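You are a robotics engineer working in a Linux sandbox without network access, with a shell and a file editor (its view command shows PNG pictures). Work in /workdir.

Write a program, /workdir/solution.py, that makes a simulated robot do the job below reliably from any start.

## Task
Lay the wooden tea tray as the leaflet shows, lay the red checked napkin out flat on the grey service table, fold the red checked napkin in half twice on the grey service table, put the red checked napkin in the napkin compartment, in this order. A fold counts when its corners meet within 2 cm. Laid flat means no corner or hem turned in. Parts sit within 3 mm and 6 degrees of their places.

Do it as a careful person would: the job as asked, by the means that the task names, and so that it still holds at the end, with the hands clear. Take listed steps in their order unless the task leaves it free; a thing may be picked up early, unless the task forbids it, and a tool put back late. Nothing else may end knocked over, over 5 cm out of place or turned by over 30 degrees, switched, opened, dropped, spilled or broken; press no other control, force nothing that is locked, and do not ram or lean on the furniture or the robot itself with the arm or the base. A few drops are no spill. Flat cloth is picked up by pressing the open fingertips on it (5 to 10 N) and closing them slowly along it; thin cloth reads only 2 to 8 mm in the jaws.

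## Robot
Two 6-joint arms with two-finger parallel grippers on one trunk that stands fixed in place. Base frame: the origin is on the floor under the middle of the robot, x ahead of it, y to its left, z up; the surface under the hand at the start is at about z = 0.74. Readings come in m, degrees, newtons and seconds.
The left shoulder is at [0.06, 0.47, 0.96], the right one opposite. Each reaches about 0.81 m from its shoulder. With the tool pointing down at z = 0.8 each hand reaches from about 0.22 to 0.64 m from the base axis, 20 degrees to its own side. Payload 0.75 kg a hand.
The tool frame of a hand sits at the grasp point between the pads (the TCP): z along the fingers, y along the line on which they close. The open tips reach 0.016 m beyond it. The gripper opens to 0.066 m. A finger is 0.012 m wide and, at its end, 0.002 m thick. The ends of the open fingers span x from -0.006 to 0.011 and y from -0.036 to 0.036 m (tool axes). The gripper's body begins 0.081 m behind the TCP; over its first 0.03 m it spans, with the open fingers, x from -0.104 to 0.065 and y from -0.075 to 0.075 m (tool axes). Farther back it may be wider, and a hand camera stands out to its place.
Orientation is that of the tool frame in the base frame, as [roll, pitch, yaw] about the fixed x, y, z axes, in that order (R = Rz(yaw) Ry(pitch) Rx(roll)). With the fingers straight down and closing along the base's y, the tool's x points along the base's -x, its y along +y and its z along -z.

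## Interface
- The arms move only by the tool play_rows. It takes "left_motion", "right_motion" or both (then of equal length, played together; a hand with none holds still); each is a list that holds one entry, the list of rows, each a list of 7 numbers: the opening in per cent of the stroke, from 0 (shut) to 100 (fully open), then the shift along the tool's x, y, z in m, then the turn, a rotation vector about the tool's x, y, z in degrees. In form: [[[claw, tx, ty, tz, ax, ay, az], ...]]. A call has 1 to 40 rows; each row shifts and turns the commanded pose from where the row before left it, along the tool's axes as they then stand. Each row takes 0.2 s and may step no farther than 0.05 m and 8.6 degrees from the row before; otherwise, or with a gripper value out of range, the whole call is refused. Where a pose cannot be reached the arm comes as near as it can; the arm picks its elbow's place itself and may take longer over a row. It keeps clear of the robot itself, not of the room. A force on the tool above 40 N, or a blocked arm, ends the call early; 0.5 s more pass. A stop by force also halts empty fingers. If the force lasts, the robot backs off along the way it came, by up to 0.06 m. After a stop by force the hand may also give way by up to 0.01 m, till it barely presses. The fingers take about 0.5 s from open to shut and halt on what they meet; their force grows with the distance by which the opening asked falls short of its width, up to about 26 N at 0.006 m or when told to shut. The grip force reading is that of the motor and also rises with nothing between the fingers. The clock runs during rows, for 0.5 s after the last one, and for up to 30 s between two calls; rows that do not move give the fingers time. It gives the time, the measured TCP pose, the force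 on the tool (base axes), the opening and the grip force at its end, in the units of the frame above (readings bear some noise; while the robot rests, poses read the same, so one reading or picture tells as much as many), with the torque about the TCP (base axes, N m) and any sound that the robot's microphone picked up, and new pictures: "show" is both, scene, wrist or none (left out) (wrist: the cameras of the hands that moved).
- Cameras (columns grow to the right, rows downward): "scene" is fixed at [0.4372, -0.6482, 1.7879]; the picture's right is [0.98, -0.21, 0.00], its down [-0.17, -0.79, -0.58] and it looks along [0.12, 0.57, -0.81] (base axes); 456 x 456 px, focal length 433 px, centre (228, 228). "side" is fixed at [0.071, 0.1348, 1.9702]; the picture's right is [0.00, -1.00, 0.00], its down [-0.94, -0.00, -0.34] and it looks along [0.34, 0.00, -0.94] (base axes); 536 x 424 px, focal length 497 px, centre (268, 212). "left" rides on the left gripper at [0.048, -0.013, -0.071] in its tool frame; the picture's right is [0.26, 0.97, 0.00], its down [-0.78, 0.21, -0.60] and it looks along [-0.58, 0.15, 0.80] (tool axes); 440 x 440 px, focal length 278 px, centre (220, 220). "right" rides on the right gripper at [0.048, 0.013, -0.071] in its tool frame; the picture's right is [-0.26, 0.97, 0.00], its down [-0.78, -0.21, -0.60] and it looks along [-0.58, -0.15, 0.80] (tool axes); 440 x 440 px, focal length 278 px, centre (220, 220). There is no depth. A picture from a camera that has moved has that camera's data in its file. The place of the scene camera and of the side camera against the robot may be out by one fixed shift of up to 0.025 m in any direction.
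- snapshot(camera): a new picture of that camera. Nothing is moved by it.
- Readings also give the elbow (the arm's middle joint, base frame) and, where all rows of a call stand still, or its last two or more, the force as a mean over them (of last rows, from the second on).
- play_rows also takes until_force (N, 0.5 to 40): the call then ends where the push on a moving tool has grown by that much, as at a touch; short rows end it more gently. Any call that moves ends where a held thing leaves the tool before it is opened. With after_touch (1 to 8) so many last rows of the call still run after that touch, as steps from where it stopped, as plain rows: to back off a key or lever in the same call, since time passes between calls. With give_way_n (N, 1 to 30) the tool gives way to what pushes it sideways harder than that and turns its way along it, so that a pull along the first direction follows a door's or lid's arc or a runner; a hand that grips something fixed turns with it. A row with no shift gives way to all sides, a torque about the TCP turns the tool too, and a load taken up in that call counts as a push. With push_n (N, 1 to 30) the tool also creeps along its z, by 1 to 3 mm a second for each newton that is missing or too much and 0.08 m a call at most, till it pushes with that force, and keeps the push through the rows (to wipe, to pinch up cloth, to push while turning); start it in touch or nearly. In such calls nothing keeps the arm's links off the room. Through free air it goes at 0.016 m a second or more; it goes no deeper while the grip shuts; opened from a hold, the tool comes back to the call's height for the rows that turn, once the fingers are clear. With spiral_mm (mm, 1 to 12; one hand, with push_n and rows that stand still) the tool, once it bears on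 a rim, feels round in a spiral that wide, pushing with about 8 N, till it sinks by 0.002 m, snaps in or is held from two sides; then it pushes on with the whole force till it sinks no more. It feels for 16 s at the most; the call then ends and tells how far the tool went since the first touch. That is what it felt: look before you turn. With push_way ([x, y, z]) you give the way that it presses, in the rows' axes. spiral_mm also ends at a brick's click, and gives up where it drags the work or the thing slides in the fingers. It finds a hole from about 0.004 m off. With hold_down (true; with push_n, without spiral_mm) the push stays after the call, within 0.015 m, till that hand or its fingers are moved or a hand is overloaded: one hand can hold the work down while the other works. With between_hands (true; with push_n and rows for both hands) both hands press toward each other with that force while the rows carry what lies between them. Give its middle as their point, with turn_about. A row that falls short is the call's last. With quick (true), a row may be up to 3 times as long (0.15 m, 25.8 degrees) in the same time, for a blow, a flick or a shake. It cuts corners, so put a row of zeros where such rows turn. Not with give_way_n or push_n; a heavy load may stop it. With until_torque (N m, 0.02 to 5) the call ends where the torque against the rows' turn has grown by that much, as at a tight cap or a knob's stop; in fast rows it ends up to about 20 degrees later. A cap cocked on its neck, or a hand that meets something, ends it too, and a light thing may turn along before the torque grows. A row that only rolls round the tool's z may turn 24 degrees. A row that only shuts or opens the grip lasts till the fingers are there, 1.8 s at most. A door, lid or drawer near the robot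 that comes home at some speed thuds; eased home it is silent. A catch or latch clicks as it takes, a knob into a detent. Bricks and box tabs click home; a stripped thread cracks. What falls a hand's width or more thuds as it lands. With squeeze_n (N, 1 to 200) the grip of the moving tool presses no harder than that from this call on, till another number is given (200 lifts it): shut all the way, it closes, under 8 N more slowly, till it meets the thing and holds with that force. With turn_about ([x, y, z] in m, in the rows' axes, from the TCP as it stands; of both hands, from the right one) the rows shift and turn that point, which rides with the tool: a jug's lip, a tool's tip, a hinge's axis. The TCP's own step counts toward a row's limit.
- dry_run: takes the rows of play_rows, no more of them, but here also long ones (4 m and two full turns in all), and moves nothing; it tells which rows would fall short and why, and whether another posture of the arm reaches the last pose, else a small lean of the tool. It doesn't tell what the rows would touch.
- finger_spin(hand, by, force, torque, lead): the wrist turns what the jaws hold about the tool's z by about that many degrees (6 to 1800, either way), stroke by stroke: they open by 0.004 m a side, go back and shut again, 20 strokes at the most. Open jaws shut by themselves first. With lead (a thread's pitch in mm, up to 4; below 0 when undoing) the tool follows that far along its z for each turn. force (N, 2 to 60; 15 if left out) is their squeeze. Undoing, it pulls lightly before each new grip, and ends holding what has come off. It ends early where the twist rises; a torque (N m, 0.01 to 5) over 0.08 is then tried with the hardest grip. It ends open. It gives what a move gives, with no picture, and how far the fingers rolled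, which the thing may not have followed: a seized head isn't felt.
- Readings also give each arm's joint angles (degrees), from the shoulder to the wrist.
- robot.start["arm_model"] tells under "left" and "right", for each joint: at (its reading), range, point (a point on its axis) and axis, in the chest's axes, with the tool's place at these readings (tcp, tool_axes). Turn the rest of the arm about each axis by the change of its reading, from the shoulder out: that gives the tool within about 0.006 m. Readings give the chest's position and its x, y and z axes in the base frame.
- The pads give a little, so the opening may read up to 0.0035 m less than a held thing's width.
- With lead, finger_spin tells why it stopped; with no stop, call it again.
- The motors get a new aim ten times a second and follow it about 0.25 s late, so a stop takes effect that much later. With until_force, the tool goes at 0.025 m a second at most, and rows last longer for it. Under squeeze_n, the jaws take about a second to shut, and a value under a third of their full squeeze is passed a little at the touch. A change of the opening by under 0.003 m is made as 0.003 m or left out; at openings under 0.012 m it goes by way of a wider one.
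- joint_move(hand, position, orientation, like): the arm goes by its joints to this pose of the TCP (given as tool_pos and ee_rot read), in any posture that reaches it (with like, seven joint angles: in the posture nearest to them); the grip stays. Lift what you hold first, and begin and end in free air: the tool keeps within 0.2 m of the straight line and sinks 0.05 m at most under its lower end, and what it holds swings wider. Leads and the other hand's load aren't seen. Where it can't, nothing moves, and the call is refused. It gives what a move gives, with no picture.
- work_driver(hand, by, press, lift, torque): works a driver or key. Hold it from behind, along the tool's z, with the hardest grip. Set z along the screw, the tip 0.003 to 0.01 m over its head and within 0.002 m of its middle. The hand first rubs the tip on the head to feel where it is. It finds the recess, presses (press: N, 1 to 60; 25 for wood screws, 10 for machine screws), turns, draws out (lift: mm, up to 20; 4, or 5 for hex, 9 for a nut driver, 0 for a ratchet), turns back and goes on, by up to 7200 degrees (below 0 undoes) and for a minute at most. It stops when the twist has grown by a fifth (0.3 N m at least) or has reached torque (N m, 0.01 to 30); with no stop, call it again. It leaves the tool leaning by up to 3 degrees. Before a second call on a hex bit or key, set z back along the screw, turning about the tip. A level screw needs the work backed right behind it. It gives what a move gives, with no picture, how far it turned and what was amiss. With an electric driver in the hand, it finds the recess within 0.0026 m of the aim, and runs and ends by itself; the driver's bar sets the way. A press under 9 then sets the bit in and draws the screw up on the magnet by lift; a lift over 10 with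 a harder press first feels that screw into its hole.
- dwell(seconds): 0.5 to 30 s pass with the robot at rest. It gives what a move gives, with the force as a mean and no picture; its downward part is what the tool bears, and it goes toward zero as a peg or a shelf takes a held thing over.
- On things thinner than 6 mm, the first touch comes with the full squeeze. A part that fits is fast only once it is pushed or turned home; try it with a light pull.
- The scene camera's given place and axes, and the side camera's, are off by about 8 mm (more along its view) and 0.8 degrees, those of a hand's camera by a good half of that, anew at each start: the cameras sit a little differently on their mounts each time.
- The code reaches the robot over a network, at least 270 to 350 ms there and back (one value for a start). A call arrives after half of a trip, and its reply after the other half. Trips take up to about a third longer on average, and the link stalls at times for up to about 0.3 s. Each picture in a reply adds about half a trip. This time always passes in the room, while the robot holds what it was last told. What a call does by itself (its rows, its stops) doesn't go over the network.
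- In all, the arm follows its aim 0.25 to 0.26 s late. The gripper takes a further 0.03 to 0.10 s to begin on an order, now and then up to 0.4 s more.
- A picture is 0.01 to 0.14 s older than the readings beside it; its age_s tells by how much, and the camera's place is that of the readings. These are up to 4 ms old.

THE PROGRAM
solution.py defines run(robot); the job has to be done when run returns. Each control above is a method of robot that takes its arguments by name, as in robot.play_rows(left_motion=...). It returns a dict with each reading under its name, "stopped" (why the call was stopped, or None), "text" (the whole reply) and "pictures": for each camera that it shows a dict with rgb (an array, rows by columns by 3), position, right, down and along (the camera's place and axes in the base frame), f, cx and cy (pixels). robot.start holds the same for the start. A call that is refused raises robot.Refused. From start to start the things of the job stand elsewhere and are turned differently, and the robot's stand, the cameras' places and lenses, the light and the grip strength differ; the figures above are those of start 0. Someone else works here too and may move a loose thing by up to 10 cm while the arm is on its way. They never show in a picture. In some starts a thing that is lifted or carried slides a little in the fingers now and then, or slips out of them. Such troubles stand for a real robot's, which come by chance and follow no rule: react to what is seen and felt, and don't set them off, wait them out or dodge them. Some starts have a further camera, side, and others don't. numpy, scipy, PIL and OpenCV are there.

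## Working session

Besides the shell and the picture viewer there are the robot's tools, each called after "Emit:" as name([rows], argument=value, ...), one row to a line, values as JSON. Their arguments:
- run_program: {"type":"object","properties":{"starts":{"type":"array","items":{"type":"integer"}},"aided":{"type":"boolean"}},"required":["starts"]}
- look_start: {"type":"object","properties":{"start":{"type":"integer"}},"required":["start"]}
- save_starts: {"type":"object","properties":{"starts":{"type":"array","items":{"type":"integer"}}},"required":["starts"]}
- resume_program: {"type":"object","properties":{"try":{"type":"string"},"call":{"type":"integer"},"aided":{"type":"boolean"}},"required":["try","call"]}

Start 0 reads:
time: 0.0
left_tool_pos: [0.427, 0.4025, 1.0739]
left_ee_rot: [179.9, -0.9, 179.9]
left_wrist_force: [0.6, -0.5, -0.2]
left_wrist_torque: [-0.02, 0.0, 0.0]
left_grip_width: 0.0661
left_finger_force: 0.1
left_joint angles: [10.4, 3.3, 0.0, 83.4, 0.0, 94.3, 10.3]
left_elbow: [0.1349, 0.456, 1.2562]
right_tool_pos: [0.2869, -0.0281, 1.0176]
right_ee_rot: [-179.1, -0.4, -179.8]
right_wrist_force: [1.5, 0.1, 0.1]
right_wrist_torque: [0.01, 0.01, 0.0]
right_grip_width: 0.0661
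right_finger_force: 0.0
right_joint angles: [62.8, 29.9, 0.0, 54.9, 0.0, 96.2, 62.6]
right_elbow: [0.152, -0.2911, 1.19]
chest position: [0.0, 0.0002, 0.96]
chest axes: [[1.0, -0.0002, 0.0], [0.0002, 1.0, 0.0], [0.0, 0.0, 1.0]]
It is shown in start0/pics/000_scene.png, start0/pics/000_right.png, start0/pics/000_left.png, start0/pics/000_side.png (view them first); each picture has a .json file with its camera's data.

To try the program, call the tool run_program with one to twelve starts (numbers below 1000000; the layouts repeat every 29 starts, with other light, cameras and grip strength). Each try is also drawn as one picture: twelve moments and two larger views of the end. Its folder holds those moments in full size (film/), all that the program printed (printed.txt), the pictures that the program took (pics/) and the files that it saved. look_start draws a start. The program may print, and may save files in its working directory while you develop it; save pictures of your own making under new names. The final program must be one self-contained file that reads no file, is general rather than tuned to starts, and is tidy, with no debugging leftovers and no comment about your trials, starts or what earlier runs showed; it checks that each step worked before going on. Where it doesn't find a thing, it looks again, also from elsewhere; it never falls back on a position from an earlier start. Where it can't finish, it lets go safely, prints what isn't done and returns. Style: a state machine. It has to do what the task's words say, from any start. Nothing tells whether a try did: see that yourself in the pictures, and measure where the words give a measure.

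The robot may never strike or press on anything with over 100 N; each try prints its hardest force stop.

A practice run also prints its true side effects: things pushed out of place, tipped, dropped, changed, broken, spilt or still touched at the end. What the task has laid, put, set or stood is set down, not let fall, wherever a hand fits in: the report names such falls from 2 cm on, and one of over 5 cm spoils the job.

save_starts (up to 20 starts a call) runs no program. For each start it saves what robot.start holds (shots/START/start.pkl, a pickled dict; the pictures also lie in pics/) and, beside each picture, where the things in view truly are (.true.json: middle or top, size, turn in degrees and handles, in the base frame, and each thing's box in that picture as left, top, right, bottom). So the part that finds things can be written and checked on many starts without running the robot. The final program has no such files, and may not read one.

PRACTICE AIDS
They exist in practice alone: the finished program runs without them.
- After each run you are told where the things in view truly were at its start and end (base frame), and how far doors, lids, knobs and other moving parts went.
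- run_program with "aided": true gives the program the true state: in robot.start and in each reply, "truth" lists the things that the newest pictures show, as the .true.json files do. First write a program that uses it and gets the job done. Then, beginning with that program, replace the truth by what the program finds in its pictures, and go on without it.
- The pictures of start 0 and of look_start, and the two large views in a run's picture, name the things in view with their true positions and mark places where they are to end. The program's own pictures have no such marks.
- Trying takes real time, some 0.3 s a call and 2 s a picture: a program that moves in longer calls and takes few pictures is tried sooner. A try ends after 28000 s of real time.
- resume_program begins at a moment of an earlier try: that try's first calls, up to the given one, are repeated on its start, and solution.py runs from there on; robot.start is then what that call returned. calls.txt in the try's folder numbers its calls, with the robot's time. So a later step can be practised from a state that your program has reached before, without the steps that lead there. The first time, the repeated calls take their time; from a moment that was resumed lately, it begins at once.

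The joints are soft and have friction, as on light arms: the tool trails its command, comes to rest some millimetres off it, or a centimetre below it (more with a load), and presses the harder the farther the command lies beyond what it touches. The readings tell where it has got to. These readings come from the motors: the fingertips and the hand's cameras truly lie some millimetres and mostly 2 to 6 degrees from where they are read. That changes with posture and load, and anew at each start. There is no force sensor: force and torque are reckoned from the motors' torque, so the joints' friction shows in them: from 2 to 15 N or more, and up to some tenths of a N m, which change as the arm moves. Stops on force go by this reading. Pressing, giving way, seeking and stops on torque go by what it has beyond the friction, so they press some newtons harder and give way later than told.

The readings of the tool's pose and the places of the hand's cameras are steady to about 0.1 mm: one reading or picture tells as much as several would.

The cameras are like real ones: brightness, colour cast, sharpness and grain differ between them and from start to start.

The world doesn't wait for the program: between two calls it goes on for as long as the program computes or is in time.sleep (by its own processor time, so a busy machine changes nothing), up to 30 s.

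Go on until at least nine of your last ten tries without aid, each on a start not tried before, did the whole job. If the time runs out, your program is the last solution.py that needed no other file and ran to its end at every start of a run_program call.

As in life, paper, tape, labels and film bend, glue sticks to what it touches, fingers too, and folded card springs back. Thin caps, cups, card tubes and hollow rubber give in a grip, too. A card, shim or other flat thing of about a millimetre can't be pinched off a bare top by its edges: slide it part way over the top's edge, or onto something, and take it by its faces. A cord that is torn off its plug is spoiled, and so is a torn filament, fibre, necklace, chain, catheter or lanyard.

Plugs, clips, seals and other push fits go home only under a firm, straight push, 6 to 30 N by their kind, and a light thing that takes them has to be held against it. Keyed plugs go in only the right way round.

```bash
cd /workdir; ls -laR . | head -100; nproc; free -g; python3 -c "import numpy, scipy, cv2, PIL; print(numpy.__version__, scipy.__version__, cv2.__version__, PIL.__version__)"; python3 --version
```

```text
.:
total 16
drwxr-xr-x  4 agent agent 4096 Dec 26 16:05 .
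drwxr-xr-x 22 root  root  4096 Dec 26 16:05 ..
drwxr-xr-x  2 agent agent 4096 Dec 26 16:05 pics
drwxr-xr-x  3 agent agent 4096 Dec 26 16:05 start0

./pics:
total 8
drwxr-xr-x 2 agent agent 4096 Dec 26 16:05 .
drwxr-xr-x 4 agent agent 4096 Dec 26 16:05 ..

./start0:
total 12
drwxr-xr-x 3 agent agent 4096 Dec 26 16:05 .
drwxr-xr-x 4 agent agent 4096 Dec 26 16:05 ..
drwxr-xr-x 2 agent agent 4096 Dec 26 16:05 pics

./start0/pics:
total 1076
drwxr-xr-x 2 agent agent   4096 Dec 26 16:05 .
drwxr-xr-x 3 agent agent   4096 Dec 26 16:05 ..
-rw-r--r-- 1 agent agent    196 Jan  1  1970 000_left.json
-rw-r--r-- 1 agent agent 222288 Jan  1  1970 000_left.png
-rw-r--r-- 1 agent agent    201 Jan  1  1970 000_right.json
-rw-r--r-- 1 agent agent 249561 Jan  1  1970 000_right.png
-rw-r--r-- 1 agent agent    198 Jan  1  1970 000_scene.json
-rw-r--r-- 1 agent agent 281466 Jan  1  1970 000_scene.png
-rw-r--r-- 1 agent agent    194 Jan  1  1970 000_side.json
-rw-r--r-- 1 agent agent 318673 Jan  1  1970 000_side.png
2
               total        used        free      shared  buff/cache   available
Mem:               3           0           3           0           0           3
Swap:              0           0           0
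2.3.5 1.16.1 4.12.0 12.3.0
Python 3.13.15
```

View /workdir/start0/pics/000_scene.png

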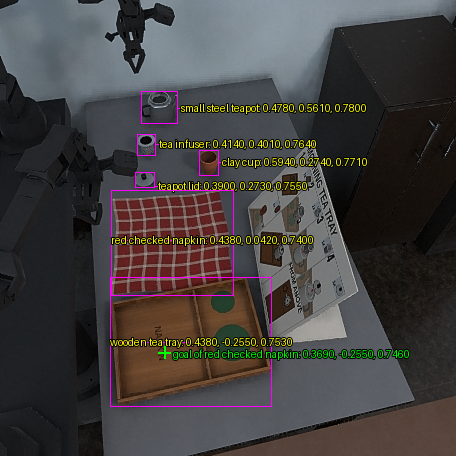

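View /workdir/start0/pics/000_side.png

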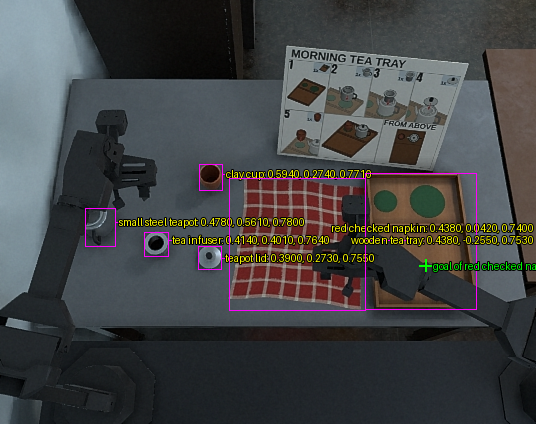

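View /workdir/start0/pics/000_left.png

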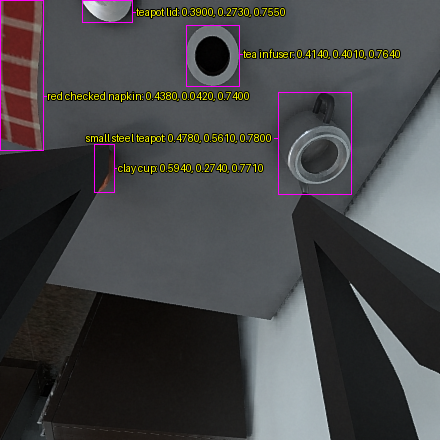

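View /workdir/start0/pics/000_right.png

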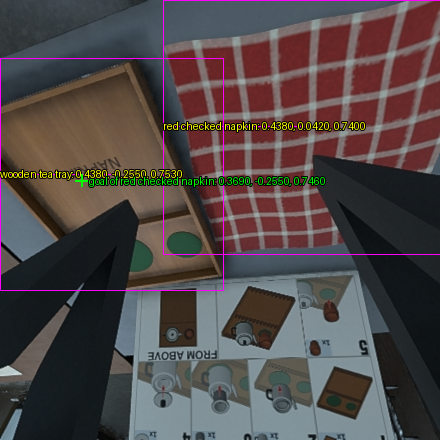

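Emit:
save_starts(starts=[0,1,2,3,4,5,6,7,8,9,10,11,12,13,14,15,16,17,18,19])

```text
shots/0: start.pkl, pics/000_scene.true.json, pics/000_right.true.json, pics/000_left.true.json, pics/000_side.true.json
shots/1: start.pkl, pics/000_scene.true.json, pics/000_right.true.json, pics/000_left.true.json, pics/000_side.true.json
shots/2: start.pkl, pics/000_scene.true.json, pics/000_right.true.json, pics/000_left.true.json, pics/000_side.true.json
shots/3: start.pkl, pics/000_scene.true.json, pics/000_right.true.json, pics/000_left.true.json, pics/000_side.true.json
shots/4: start.pkl, pics/000_scene.true.json, pics/000_right.true.json, pics/000_left.true.json, pics/000_side.true.json
shots/5: start.pkl, pics/000_scene.true.json, pics/000_right.true.json, pics/000_left.true.json, pics/000_side.true.json
shots/6: start.pkl, pics/000_scene.true.json, pics/000_right.true.json, pics/000_left.true.json, pics/000_side.true.json
shots/7: start.pkl, pics/000_scene.true.json, pics/000_right.true.json, pics/000_left.true.json, pics/000_side.true.json
shots/8: start.pkl, pics/000_scene.true.json, pics/000_right.true.json, pics/000_left.true.json, pics/000_side.true.json
shots/9: start.pkl, pics/000_scene.true.json, pics/000_right.true.json, pics/000_left.true.json, pics/000_side.true.json
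shots/10: start.pkl, pics/000_scene.true.json, pics/000_right.true.json, pics/000_left.true.json, pics/000_side.true.json
shots/11: start.pkl, pics/000_scene.true.json, pics/000_right.true.json, pics/000_left.true.json, pics/000_side.true.json
shots/12: start.pkl, pics/000_scene.true.json, pics/000_right.true.json, pics/000_left.true.json, pics/000_side.true.json
shots/13: start.pkl, pics/000_scene.true.json, pics/000_right.true.json, pics/000_left.true.json, pics/000_side.true.json
shots/14: start.pkl, pics/000_scene.true.json, pics/000_right.true.json, pics/000_left.true.json, pics/000_side.true.json
shots/15: start.pkl, pics/000_scene.true.json, pics/000_right.true.json, pics/000_left.true.json, pics/000_side.true.json
shots/16: start.pkl, pics/000_scene.true.json, pics/000_right.true.json, pics/000_left.true.json, pics/000_side.true.json
shots/17: start.pkl, pics/000_scene.true.json, pics/000_right.true.json, pics/000_left.true.json, pics/000_side.true.json
shots/18: start.pkl, pics/000_scene.true.json, pics/000_right.true.json, pics/000_left.true.json, pics/000_side.true.json
shots/19: start.pkl, pics/000_scene.true.json, pics/000_right.true.json, pics/000_left.true.json, pics/000_side.true.json
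```

```bash
cd /workdir; cat start0/pics/*.json
```

```text
{"position": [0.3808, 0.39, 1.1457], "right": [-0.2533, 0.9674, 0.0068], "down": [0.7853, 0.2015, 0.5853], "along": [0.5648, 0.1535, -0.8108], "f": 278.2, "cx": 220.0, "cy": 220.0, "age_s": 0.031}{"position": [0.2392, -0.0152, 1.0897], "right": [0.2535, 0.9672, -0.0164], "down": [0.7809, -0.1947, 0.5935], "along": [0.5708, -0.1633, -0.8047], "f": 278.2, "cx": 220.0, "cy": 220.0, "age_s": 0.044}{"position": [0.4372, -0.6482, 1.7879], "right": [0.977, -0.2135, 0.0], "down": [-0.1734, -0.7934, -0.5835], "along": [0.1246, 0.5701, -0.8121], "f": 432.6, "cx": 228.0, "cy": 228.0, "age_s": 0.082}{"position": [0.071, 0.1348, 1.9702], "right": [0.0026, -1.0, 0.0], "down": [-0.9413, -0.0024, -0.3375], "along": [0.3375, 0.0009, -0.9413], "f": 496.7, "cx": 268.0, "cy": 212.0, "age_s": 0.108}
```

```bash
cd /workdir; ls shots/0 shots/0/pics; cat shots/0/pics/000_scene.true.json; echo; python3 -c "
import pickle
s=pickle.load(open('shots/0/start.pkl','rb'))
for k,v in s.items():
    if k=='pictures':
        for c,p in v.items(): print(c,{a:(b if a!='rgb' else b.shape) for a,b in p.items()})
    else: print(k,repr(v))
"
```

```text
shots/0:
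pics
start.pkl

shots/0/pics:
000_left.json
000_left.png
000_left.true.json
000_right.json
000_right.png
000_right.true.json
000_scene.json
000_scene.png
000_scene.true.json
000_side.json
000_side.png
000_side.true.json
{"time_s": 0.0, "things": [{"name": "small steel teapot", "centre": [0.478, 0.561, 0.78], "size": [0.137, 0.08, 0.08], "yaw": -167.0, "tilt": 0, "foot_top_z": [0.74, 0.82], "box": [141, 91, 177, 123]}, {"name": "tea infuser", "centre": [0.414, 0.401, 0.764], "size": [0.058, 0.058, 0.048], "yaw": 21.0, "tilt": 0, "foot_top_z": [0.74, 0.788], "box": [137, 134, 155, 155]}, {"name": "teapot lid", "centre": [0.39, 0.273, 0.755], "size": [0.058, 0.058, 0.03], "yaw": -89.0, "tilt": 0, "foot_top_z": [0.74, 0.77], "box": [135, 172, 154, 187]}, {"name": "clay cup", "centre": [0.594, 0.274, 0.771], "size": [0.057, 0.056, 0.062], "yaw": 3.0, "tilt": 0, "foot_top_z": [0.74, 0.802], "box": [199, 150, 218, 175]}, {"name": "red checked napkin", "centre": [0.438, 0.042, 0.74], "corners": [[0.608, 0.19, 0.741], [0.287, 0.223, 0.741], [0.26, -0.099, 0.741], [0.582, -0.132, 0.741]], "top_z": 0.742, "own_corners": [[0.287, 0.223, 0.741], [0.26, -0.099, 0.741], [0.582, -0.132, 0.741], [0.608, 0.19, 0.741]], "lies_open": 1.0, "box": [111, 190, 233, 295]}, {"name": "grey service table", "top": [0.57, 0.09, 0.74], "size": [1.18, 0.68], "yaw": -90.0}, {"name": "napkin compartment", "top": [0.369, -0.255, 0.746], "size": [0.232, 0.2], "yaw": -90.0}, {"name": "wooden tea tray", "centre": [0.438, -0.255, 0.753], "size": [0.246, 0.352, 0.026], "yaw": -90.0, "tilt": 0, "foot_top_z": [0.74, 0.766], "box": [110, 277, 271, 406]}]}
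stopped None
text 'time: 0.0\nleft_tool_pos: [0.427, 0.4025, 1.0739]\nleft_ee_rot: [179.9, -0.9, 179.9]\nleft_wrist_force: [0.6, -0.5, -0.2]\nleft_wrist_torque: [-0.02, 0.0, 0.0]\nleft_grip_width: 0.0661\nleft_finger_force: 0.1\nleft_joint angles: [10.4, 3.3, 0.0, 83.4, 0.0, 94.3, 10.3]\nleft_elbow: [0.1349, 0.456, 1.2562]\nright_tool_pos: [0.2869, -0.0281, 1.0176]\nright_ee_rot: [-179.1, -0.4, -179.8]\nright_wrist_force: [1.5, 0.1, 0.1]\nright_wrist_torque: [0.01, 0.01, 0.0]\nright_grip_width: 0.0661\nright_finger_force: 0.0\nright_joint angles: [62.8, 29.9, 0.0, 54.9, 0.0, 96.2, 62.6]\nright_elbow: [0.152, -0.2911, 1.19]\nchest position: [0.0, 0.0002, 0.96]\nchest axes: [[1.0, -0.0002, 0.0], [0.0002, 1.0, 0.0], [0.0, 0.0, 1.0]]'
time 0.0
left_tool_pos [0.427, 0.4025, 1.0739]
left_ee_rot [179.9, -0.9, 179.9]
left_wrist_force [0.6, -0.5, -0.2]
left_wrist_torque [-0.02, 0.0, 0.0]
left_grip_width 0.0661
left_finger_force 0.1
left_joint angles [10.4, 3.3, 0.0, 83.4, 0.0, 94.3, 10.3]
left_elbow [0.1349, 0.456, 1.2562]
right_tool_pos [0.2869, -0.0281, 1.0176]
right_ee_rot [-179.1, -0.4, -179.8]
right_wrist_force [1.5, 0.1, 0.1]
right_wrist_torque [0.01, 0.01, 0.0]
right_grip_width 0.0661
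right_finger_force 0.0
right_joint angles [62.8, 29.9, 0.0, 54.9, 0.0, 96.2, 62.6]
right_elbow [0.152, -0.2911, 1.19]
chest position [0.0, 0.0002, 0.96]
chest axes [[1.0, -0.0002, 0.0], [0.0002, 1.0, 0.0], [0.0, 0.0, 1.0]]
scene {'position': array([ 0.4372, -0.6482,  1.7879]), 'right': array([ 0.977 , -0.2135,  0.    ]), 'down': array([-0.1734, -0.7934, -0.5835]), 'along': array([ 0.1246,  0.5701, -0.8121]), 'f': 432.6, 'cx': 228.0, 'cy': 228.0, 'age_s': 0.082, 'rgb': (456, 456, 3)}
right {'position': array([ 0.2392, -0.0152,  1.0897]), 'right': array([ 0.2535,  0.9672, -0.0164]), 'down': array([ 0.7809, -0.1947,  0.5935]), 'along': array([ 0.5708, -0.1633, -0.8047]), 'f': 278.2, 'cx': 220.0, 'cy': 220.0, 'age_s': 0.044, 'rgb': (440, 440, 3)}
left {'position': array([0.3808, 0.39  , 1.1457]), 'right': array([-0.2533,  0.9674,  0.0068]), 'down': array([0.7853, 0.2015, 0.5853]), 'along': array([ 0.5648,  0.1535, -0.8108]), 'f': 278.2, 'cx': 220.0, 'cy': 220.0, 'age_s': 0.031, 'rgb': (440, 440, 3)}
side {'position': array([0.071 , 0.1348, 1.9702]), 'right': array([ 0.0026, -1.    ,  0.    ]), 'down': array([-0.9413, -0.0024, -0.3375]), 'along': array([ 3.375e-01,  9.000e-04, -9.413e-01]), 'f': 496.7, 'cx': 268.0, 'cy': 212.0, 'age_s': 0.108, 'rgb': (424, 536, 3)}
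arm_model {'left': {'at': [10.43, 3.27, 0.01, 83.36, 0.03, 94.28, 10.29], 'range': [[-175.0, 175.0], [-104.0, 70.0], [0.0, 0.0], [2.0, 178.0], [-175.0, 175.0], [-105.0, 126.0], [-175.0, 175.0]], 'point': [[0.06, 0.47, -0.048], [0.06, 0.47, 0.0], [0.06, 0.47, 0.0], [0.1353, 0.4561, 0.2961], [0.3317, 0.42, 0.3079], [0.4298, 0.4019, 0.3138], [0.4282, 0.4022, 0.209]], 'axis': [[0.0, 0.0, -1.0], [0.181, 0.9835, 0.0], [0.0, 0.0, 0.0], [0.181, 0.9835, 0.0], [-0.9818, 0.1807, -0.0588], [0.181, 0.9835, -0.0004], [0.0157, -0.0024, 0.9999]], 'slides': [False, False, False, False, False, False, False], 'tcp': [0.4268, 0.4024, 0.114], 'tool_axes': [[-0.9999, 0.0015, 0.0149], [0.0015, 1.0, 0.0024], [-0.0149, 0.0024, -0.9999]]}, 'right': {'at': [62.81, 29.94, 0.0, 54.85, 0.02, 96.21, 62.55], 'range': [[-175.0, 175.0], [-104.0, 70.0], [0.0, 0.0], [2.0, 178.0], [-175.0, 175.0], [-105.0, 126.0], [-175.0, 175.0]], 'point': [[0.06, -0.47, -0.0481], [0.06, -0.47, 0.0], [0.06, -0.47, 0.0], [0.152, -0.2909, 0.2302], [0.243, -0.1137, 0.2484], [0.2885, -0.0252, 0.2575], [0.2877, -0.0268, 0.1527]], 'axis': [[0.0, 0.0, 1.0], [-0.8895, 0.457, 0.0], [0.0, 0.0, 0.0], [-0.8895, 0.457, 0.0], [0.4551, 0.8858, 0.0907], [-0.8895, 0.4569, 0.0003], [-0.0083, -0.0154, -0.9998]], 'slides': [False, False, False, False, False, False, False], 'tcp': [0.2869, -0.0282, 0.0577], 'tool_axes': [[-1.0, -0.0037, 0.0076], [-0.0038, 0.9999, -0.0154], [-0.0075, -0.0154, -0.9999]]}}
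```

Emit:
save_starts(starts=[20,21,22,23,24,25,26,27,28,29,30,31,32,33,34,35,36,37,38,39])

```text
shots/20: start.pkl, pics/000_scene.true.json, pics/000_right.true.json, pics/000_left.true.json, pics/000_side.true.json
shots/21: start.pkl, pics/000_scene.true.json, pics/000_right.true.json, pics/000_left.true.json, pics/000_side.true.json
shots/22: start.pkl, pics/000_scene.true.json, pics/000_right.true.json, pics/000_left.true.json, pics/000_side.true.json
shots/23: start.pkl, pics/000_scene.true.json, pics/000_right.true.json, pics/000_left.true.json, pics/000_side.true.json
shots/24: start.pkl, pics/000_scene.true.json, pics/000_right.true.json, pics/000_left.true.json, pics/000_side.true.json
shots/25: start.pkl, pics/000_scene.true.json, pics/000_right.true.json, pics/000_left.true.json, pics/000_side.true.json
shots/26: start.pkl, pics/000_scene.true.json, pics/000_right.true.json, pics/000_left.true.json, pics/000_side.true.json
shots/27: start.pkl, pics/000_scene.true.json, pics/000_right.true.json, pics/000_left.true.json, pics/000_side.true.json
shots/28: start.pkl, pics/000_scene.true.json, pics/000_right.true.json, pics/000_left.true.json, pics/000_side.true.json
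shots/29: start.pkl, pics/000_scene.true.json, pics/000_right.true.json, pics/000_left.true.json, pics/000_side.true.json
shots/30: start.pkl, pics/000_scene.true.json, pics/000_right.true.json, pics/000_left.true.json, pics/000_side.true.json
shots/31: start.pkl, pics/000_scene.true.json, pics/000_right.true.json, pics/000_left.true.json, pics/000_side.true.json
shots/32: start.pkl, pics/000_scene.true.json, pics/000_right.true.json, pics/000_left.true.json, pics/000_side.true.json
shots/33: start.pkl, pics/000_scene.true.json, pics/000_right.true.json, pics/000_left.true.json, pics/000_side.true.json
shots/34: start.pkl, pics/000_scene.true.json, pics/000_right.true.json, pics/000_left.true.json, pics/000_side.true.json
shots/35: start.pkl, pics/000_scene.true.json, pics/000_right.true.json, pics/000_left.true.json, pics/000_side.true.json
shots/36: start.pkl, pics/000_scene.true.json, pics/000_right.true.json, pics/000_left.true.json, pics/000_side.true.json
shots/37: start.pkl, pics/000_scene.true.json, pics/000_right.true.json, pics/000_left.true.json, pics/000_side.true.json
shots/38: start.pkl, pics/000_scene.true.json, pics/000_right.true.json, pics/000_left.true.json, pics/000_side.true.json
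shots/39: start.pkl, pics/000_scene.true.json, pics/000_right.true.json, pics/000_left.true.json, pics/000_side.true.json
```

```bash
cd /workdir; mkdir -p dev view; cat > dev/common.py <<'E'
import pickle, json, glob, os, numpy as np, cv2
from PIL import Image, ImageDraw
def load(s):
    return pickle.load(open(f'/workdir/shots/{s}/start.pkl','rb'))
def truth(s):
    d={}
    for f in glob.glob(f'/workdir/shots/{s}/pics/*.true.json'):
        for t in json.load(open(f))['things']: d[t['name']]=t
    return d
def sheet(ims, cols, path, labels=None, scale=1):
    ims=[np.asarray(i) for i in ims]
    ims=[np.dstack([i]*3) if i.ndim==2 else i for i in ims]
    if scale!=1: ims=[cv2.resize(i,None,fx=scale,fy=scale,interpolation=cv2.INTER_CUBIC if scale>1 else cv2.INTER_AREA) for i in ims]
    h=max(i.shape[0] for i in ims); w=max(i.shape[1] for i in ims)
    rows=(len(ims)+cols-1)//cols
    S=np.zeros((rows*h,cols*w,3),np.uint8)
    for k,i in enumerate(ims):
        r,c=divmod(k,cols); S[r*h:r*h+i.shape[0],c*w:c*w+i.shape[1]]=i
        if labels: cv2.putText(S,str(labels[k]),(c*w+4,r*h+16),0,0.55,(255,255,0),1,cv2.LINE_AA)
    Image.fromarray(S).save(path)
E
cd dev; python3 -c "
from common import *
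for k in range(3):
    ss=list(range(k*12,k*12+12))
    sheet([load(s)['pictures']['scene']['rgb'] for s in ss],4,f'../view/scene{k}.png',ss)
for s in range(40):
    t=truth(s); st=load(s)
    print(s, list(st['pictures']), np.round(st['pictures']['scene']['position'],2), st['pictures']['scene']['f'], st['pictures']['scene']['rgb'].shape, st['pictures']['left']['f'], st['left_tool_pos'],st['right_tool_pos'], st['chest position'])
    for n,v in t.items(): print('    ',n,{a:b for a,b in v.items() if a not in('name','box','own_corners','tilt')})
" > ../view/truths.txt; head -90 ../view/truths.txt
```

```text
0 ['scene', 'right', 'left', 'side'] [ 0.44 -0.65  1.79] 432.6 (456, 456, 3) 278.2 [0.427, 0.4025, 1.0739] [0.2869, -0.0281, 1.0176] [0.0, 0.0002, 0.96]
     small steel teapot {'centre': [0.478, 0.561, 0.78], 'size': [0.137, 0.08, 0.08], 'yaw': -167.0, 'foot_top_z': [0.74, 0.82]}
     tea infuser {'centre': [0.414, 0.401, 0.764], 'size': [0.058, 0.058, 0.048], 'yaw': 21.0, 'foot_top_z': [0.74, 0.788]}
     teapot lid {'centre': [0.39, 0.273, 0.755], 'size': [0.058, 0.058, 0.03], 'yaw': -89.0, 'foot_top_z': [0.74, 0.77]}
     clay cup {'centre': [0.594, 0.274, 0.771], 'size': [0.057, 0.056, 0.062], 'yaw': 3.0, 'foot_top_z': [0.74, 0.802]}
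     red checked napkin {'centre': [0.438, 0.042, 0.74], 'corners': [[0.608, 0.19, 0.741], [0.287, 0.223, 0.741], [0.26, -0.099, 0.741], [0.582, -0.132, 0.741]], 'top_z': 0.742, 'lies_open': 1.0}
     grey service table {'top': [0.57, 0.09, 0.74], 'size': [1.18, 0.68], 'yaw': -90.0}
     napkin compartment {'top': [0.369, -0.255, 0.746], 'size': [0.232, 0.2], 'yaw': -90.0}
     wooden tea tray {'centre': [0.438, -0.255, 0.753], 'size': [0.246, 0.352, 0.026], 'yaw': -90.0, 'foot_top_z': [0.74, 0.766]}
1 ['scene', 'right', 'left', 'side'] [ 0.65 -0.86  1.62] 397.4 (456, 456, 3) 278.2 [0.4513, 0.298, 0.9928] [0.2857, -0.0364, 1.0572] [-0.0002, 0.0, 0.96]
     small steel teapot {'centre': [0.582, 0.383, 0.78], 'size': [0.137, 0.08, 0.08], 'yaw': -118.0, 'foot_top_z': [0.74, 0.82]}
     tea infuser {'centre': [0.389, 0.274, 0.764], 'size': [0.058, 0.058, 0.048], 'yaw': -2.0, 'foot_top_z': [0.74, 0.788]}
     teapot lid {'centre': [0.504, 0.215, 0.755], 'size': [0.058, 0.058, 0.03], 'yaw': 153.0, 'foot_top_z': [0.74, 0.77]}
     clay cup {'centre': [0.332, 0.457, 0.771], 'size': [0.057, 0.056, 0.062], 'yaw': 33.0, 'foot_top_z': [0.74, 0.802]}
     red checked napkin {'centre': [0.413, 0.005, 0.74], 'corners': [[0.576, -0.151, 0.741], [0.564, 0.172, 0.741], [0.242, 0.167, 0.741], [0.253, -0.156, 0.741]], 'top_z': 0.742, 'lies_open': 1.0}
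     grey service table {'top': [0.57, 0.04, 0.74], 'size': [1.18, 0.68], 'yaw': -90.0}
     napkin compartment {'top': [0.369, -0.305, 0.746], 'size': [0.232, 0.2], 'yaw': -90.0}
     wooden tea tray {'centre': [0.438, -0.305, 0.753], 'size': [0.246, 0.352, 0.026], 'yaw': -90.0, 'foot_top_z': [0.74, 0.766]}
2 ['scene', 'right', 'left', 'side'] [-0.3  -0.68  2.  ] 443.6 (456, 456, 3) 278.2 [0.3591, 0.2134, 0.9923] [0.3374, -0.1024, 1.025] [-0.0001, 0.0001, 0.9601]
     small steel teapot {'centre': [0.498, 0.237, 0.78], 'size': [0.137, 0.08, 0.08], 'yaw': -171.0, 'foot_top_z': [0.74, 0.82]}
     tea infuser {'centre': [0.292, 0.216, 0.764], 'size': [0.058, 0.058, 0.048], 'yaw': 12.0, 'foot_top_z': [0.74, 0.788]}
     teapot lid {'centre': [0.288, 0.348, 0.755], 'size': [0.058, 0.058, 0.03], 'yaw': 26.0, 'foot_top_z': [0.74, 0.77]}
     clay cup {'centre': [0.427, 0.385, 0.771], 'size': [0.057, 0.056, 0.062], 'yaw': -132.0, 'foot_top_z': [0.74, 0.802]}
     red checked napkin {'centre': [0.414, 0.011, 0.74], 'corners': [[0.597, -0.12, 0.741], [0.539, 0.198, 0.741], [0.22, 0.147, 0.741], [0.278, -0.171, 0.741]], 'top_z': 0.742, 'lies_open': 1.0}
     grey service table {'top': [0.52, 0.04, 0.74], 'size': [1.18, 0.68], 'yaw': -90.0}
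     napkin compartment {'top': [0.319, -0.305, 0.746], 'size': [0.232, 0.2], 'yaw': -90.0}
     wooden tea tray {'centre': [0.388, -0.305, 0.753], 'size': [0.246, 0.352, 0.026], 'yaw': -90.0, 'foot_top_z': [0.74, 0.766]}
     tea tray leaflet {'centre': [0.705, -0.183, 0.873], 'size': [0.42, 0.193, 0.265], 'yaw': -98.0, 'foot_top_z': [0.74, 1.005]}
3 ['scene', 'right', 'left', 'side'] [ 0.22 -0.58  1.81] 386.0 (456, 456, 3) 278.2 [0.4054, 0.301, 0.9794] [0.3416, -0.0849, 0.9764] [-0.0, 0.0, 0.96]
     small steel teapot {'centre': [0.762, 0.454, 0.78], 'size': [0.137, 0.08, 0.08], 'yaw': 132.0, 'foot_top_z': [0.74, 0.82]}
     tea infuser {'centre': [0.436, 0.349, 0.764], 'size': [0.058, 0.058, 0.048], 'yaw': -46.0, 'foot_top_z': [0.74, 0.788]}
     teapot lid {'centre': [0.539, 0.218, 0.755], 'size': [0.058, 0.058, 0.03], 'yaw': -156.0, 'foot_top_z': [0.74, 0.77]}
     clay cup {'centre': [0.579, 0.334, 0.771], 'size': [0.057, 0.056, 0.062], 'yaw': -178.0, 'foot_top_z': [0.74, 0.802]}
     red checked napkin {'centre': [0.46, 0.023, 0.74], 'corners': [[0.621, 0.181, 0.741], [0.298, 0.195, 0.741], [0.291, -0.128, 0.741], [0.613, -0.142, 0.741]], 'top_z': 0.742, 'lies_open': 1.0}
     grey service table {'top': [0.62, 0.04, 0.74], 'size': [1.18, 0.68], 'yaw': -90.0}
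     napkin compartment {'top': [0.419, -0.305, 0.746], 'size': [0.232, 0.2], 'yaw': -90.0}
     wooden tea tray {'centre': [0.488, -0.305, 0.753], 'size': [0.246, 0.352, 0.026], 'yaw': -90.0, 'foot_top_z': [0.74, 0.766]}
4 ['scene', 'right', 'left', 'side'] [ 0.   -0.45  1.84] 355.9 (456, 456, 3) 278.2 [0.3535, 0.2215, 1.0192] [0.3328, -0.1158, 1.0412] [-0.0002, -0.0, 0.9601]
     small steel teapot {'centre': [0.674, 0.226, 0.78], 'size': [0.137, 0.08, 0.08], 'yaw': 164.0, 'foot_top_z': [0.74, 0.82]}
     tea infuser {'centre': [0.432, 0.202, 0.764], 'size': [0.058, 0.058, 0.048], 'yaw': 110.0, 'foot_top_z': [0.74, 0.788]}
     teapot lid {'centre': [0.312, 0.279, 0.755], 'size': [0.058, 0.058, 0.03], 'yaw': -58.0, 'foot_top_z': [0.74, 0.77]}
     clay cup {'centre': [0.292, 0.39, 0.771], 'size': [0.057, 0.056, 0.062], 'yaw': -156.0, 'foot_top_z': [0.74, 0.802]}
     red checked napkin {'centre': [0.374, 0.016, 0.74], 'corners': [[0.541, -0.136, 0.741], [0.522, 0.187, 0.741], [0.199, 0.174, 0.741], [0.218, -0.148, 0.741]], 'top_z': 0.742, 'lies_open': 1.0}
     grey service table {'top': [0.52, 0.04, 0.74], 'size': [1.18, 0.68], 'yaw': -90.0}
     napkin compartment {'top': [0.319, -0.305, 0.746], 'size': [0.232, 0.2], 'yaw': -90.0}
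     wooden tea tray {'centre': [0.388, -0.305, 0.753], 'size': [0.246, 0.352, 0.026], 'yaw': -90.0, 'foot_top_z': [0.74, 0.766]}
     tea tray leaflet {'centre': [0.714, -0.095, 0.873], 'size': [0.42, 0.193, 0.265], 'yaw': -101.0, 'foot_top_z': [0.74, 1.005]}
5 ['scene', 'right', 'left', 'side'] [-0.06 -0.65  2.08] 473.5 (456, 456, 3) 278.2 [0.4036, 0.3567, 0.9804] [0.3509, -0.0319, 0.9856] [-0.0, 0.0, 0.96]
     small steel teapot {'centre': [0.539, 0.492, 0.78], 'size': [0.137, 0.08, 0.08], 'yaw': -147.0, 'foot_top_z': [0.74, 0.82]}
     tea infuser {'centre': [0.453, 0.294, 0.764], 'size': [0.058, 0.058, 0.048], 'yaw': 158.0, 'foot_top_z': [0.74, 0.788]}
     teapot lid {'centre': [0.654, 0.266, 0.755], 'size': [0.058, 0.058, 0.03], 'yaw': 88.0, 'foot_top_z': [0.74, 0.77]}
     clay cup {'centre': [0.313, 0.293, 0.771], 'size': [0.057, 0.056, 0.062], 'yaw': 84.0, 'foot_top_z': [0.74, 0.802]}
     red checked napkin {'centre': [0.437, 0.047, 0.741], 'corners': [[0.644, -0.043, 0.741], [0.521, 0.255, 0.741], [0.22, 0.139, 0.741], [0.339, -0.131, 0.765]], 'top_z': 0.779, 'lies_open': 1.0}
     grey service table {'top': [0.57, 0.09, 0.74], 'size': [1.18, 0.68], 'yaw': -90.0}
     napkin compartment {'top': [0.369, -0.255, 0.746], 'size': [0.232, 0.2], 'yaw': -90.0}
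     wooden tea tray {'centre': [0.438, -0.255, 0.753], 'size': [0.246, 0.352, 0.026], 'yaw': -90.0, 'foot_top_z': [0.74, 0.766]}
     tea tray leaflet {'centre': [0.743, -0.151, 0.873], 'size': [0.42, 0.193, 0.265], 'yaw': -94.0, 'foot_top_z': [0.74, 1.005]}
6 ['scene', 'right', 'left', 'side'] [ 0.22 -0.86  1.49] 402.4 (456, 456, 3) 278.2 [0.3895, 0.3329, 1.0789] [0.3488, -0.0459, 1.0302] [0.0, -0.0, 0.9601]
     small steel teapot {'centre': [0.632, 0.411, 0.78], 'size': [0.137, 0.08, 0.08], 'yaw': -107.0, 'foot_top_z': [0.74, 0.82]}
     tea infuser {'centre': [0.369, 0.424, 0.764], 'size': [0.058, 0.058, 0.048], 'yaw': -143.0, 'foot_top_z': [0.74, 0.788]}
     teapot lid {'centre': [0.504, 0.427, 0.755], 'size': [0.058, 0.058, 0.03], 'yaw': -7.0, 'foot_top_z': [0.74, 0.77]}
     clay cup {'centre': [0.444, 0.268, 0.771], 'size': [0.057, 0.056, 0.062], 'yaw': -31.0, 'foot_top_z': [0.74, 0.802]}
     red checked napkin {'centre': [0.382, 0.054, 0.74], 'corners': [[0.543, 0.212, 0.741], [0.22, 0.226, 0.741], [0.213, -0.097, 0.74], [0.536, -0.111, 0.741]], 'top_z': 0.742, 'lies_open': 1.0}
     grey service table {'top': [0.57, 0.09, 0.74], 'size': [1.18, 0.68], 'yaw': -90.0}
     napkin compartment {'top': [0.369, -0.255, 0.746], 'size': [0.232, 0.2], 'yaw': -90.0}
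     wooden tea tray {'centre': [0.438, -0.255, 0.753], 'size': [0.246, 0.352, 0.026], 'yaw': -90.0, 'foot_top_z': [0.74, 0.766]}
7 ['scene', 'right', 'left', 'side'] [ 0.18 -0.91  1.48] 403.9 (456, 456, 3) 278.2 [0.3667, 0.1988, 1.019] [0.286, -0.0381, 1.0626] [-0.0001, -0.0002, 0.9601]
     small steel teapot {'centre': [0.444, 0.266, 0.78], 'size': [0.137, 0.08, 0.08], 'yaw': -73.0, 'foot_top_z': [0.74, 0.82]}
     tea infuser {'centre': [0.314, 0.29, 0.764], 'size': [0.058, 0.058, 0.048], 'yaw': 110.0, 'foot_top_z': [0.74, 0.788]}
     teapot lid {'centre': [0.454, 0.404, 0.755], 'size': [0.058, 0.058, 0.03], 'yaw': -89.0, 'foot_top_z': [0.74, 0.77]}
     clay cup {'centre': [0.693, 0.258, 0.771], 'size': [0.057, 0.056, 0.062], 'yaw': 122.0, 'foot_top_z': [0.74, 0.802]}
     red checked napkin {'centre': [0.438, 0.034, 0.74], 'corners': [[0.626, -0.089, 0.741], [0.555, 0.226, 0.741], [0.239, 0.162, 0.741], [0.31, -0.154, 0.741]], 'top_z': 0.742, 'lies_open': 1.0}
     grey service table {'top': [0.52, 0.04, 0.74], 'size': [1.18, 0.68], 'yaw': -90.0}
     napkin compartment {'top': [0.319, -0.305, 0.746], 'size': [0.232, 0.2], 'yaw': -90.0}
     wooden tea tray {'centre': [0.388, -0.305, 0.753], 'size': [0.246, 0.352, 0.026], 'yaw': -90.0, 'foot_top_z': [0.74, 0.766]}
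8 ['scene', 'right', 'left', 'side'] [ 1.24 -0.53  2.06] 541.8 (456, 456, 3) 278.2 [0.3393, 0.243, 1.0053] [0.288, -0.0133, 1.045] [0.0002, -0.0, 0.9601]
     small steel teapot {'centre': [0.56, 0.443, 0.78], 'size': [0.137, 0.08, 0.08], 'yaw': 32.0, 'foot_top_z': [0.74, 0.82]}
     tea infuser {'centre': [0.292, 0.388, 0.764], 'size': [0.058, 0.058, 0.048], 'yaw': -69.0, 'foot_top_z': [0.74, 0.788]}
     teapot lid {'centre': [0.387, 0.442, 0.755], 'size': [0.058, 0.058, 0.03], 'yaw': -68.0, 'foot_top_z': [0.74, 0.77]}
     clay cup {'centre': [0.42, 0.318, 0.771], 'size': [0.057, 0.056, 0.062], 'yaw': -158.0, 'foot_top_z': [0.74, 0.802]}
     red checked napkin {'centre': [0.433, 0.08, 0.741], 'corners': [[0.601, -0.069, 0.744], [0.576, 0.253, 0.741], [0.254, 0.235, 0.741], [0.279, -0.087, 0.741]], 'top_z': 0.745, 'lies_open': 1.0}
     grey service table {'top': [0.52, 0.04, 0.74], 'size': [1.18, 0.68], 'yaw': -90.0}
     napkin compartment {'top': [0.319, -0.305, 0.746], 'size': [0.232, 0.2], 'yaw': -90.0}
     wooden tea tray {'centre': [0.388, -0.305, 0.753], 'size': [0.246, 0.352, 0.026], 'yaw': -90.0, 'foot_top_z': [0.74, 0.766]}
9 ['scene', 'right', 'left', 'side'] [ 1.23 -0.45  1.63] 382.4 (456, 456, 3) 278.2 [0.429, 0.3892, 1.0573] [0.2884, -0.0061, 1.0559] [0.0, 0.0, 0.9601]
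     small steel teapot {'centre': [0.533, 0.534, 0.78], 'size': [0.137, 0.08, 0.08], 'yaw': -125.0, 'foot_top_z': [0.74, 0.82]}
     tea infuser {'centre': [0.425, 0.307, 0.764], 'size': [0.058, 0.058, 0.048], 'yaw': 35.0, 'foot_top_z': [0.74, 0.788]}
     teapot lid {'centre': [0.285, 0.337, 0.755], 'size': [0.058, 0.058, 0.03], 'yaw': 0.0, 'foot_top_z': [0.74, 0.77]}
     clay cup {'centre': [0.36, 0.516, 0.771], 'size': [0.057, 0.056, 0.062], 'yaw': 153.0, 'foot_top_z': [0.74, 0.802]}
     red checked napkin {'centre': [0.439, 0.065, 0.74], 'corners': [[0.631, -0.052, 0.741], [0.55, 0.261, 0.741], [0.236, 0.186, 0.741], [0.317, -0.126, 0.741]], 'top_z': 0.742, 'lies_open': 1.0}
```

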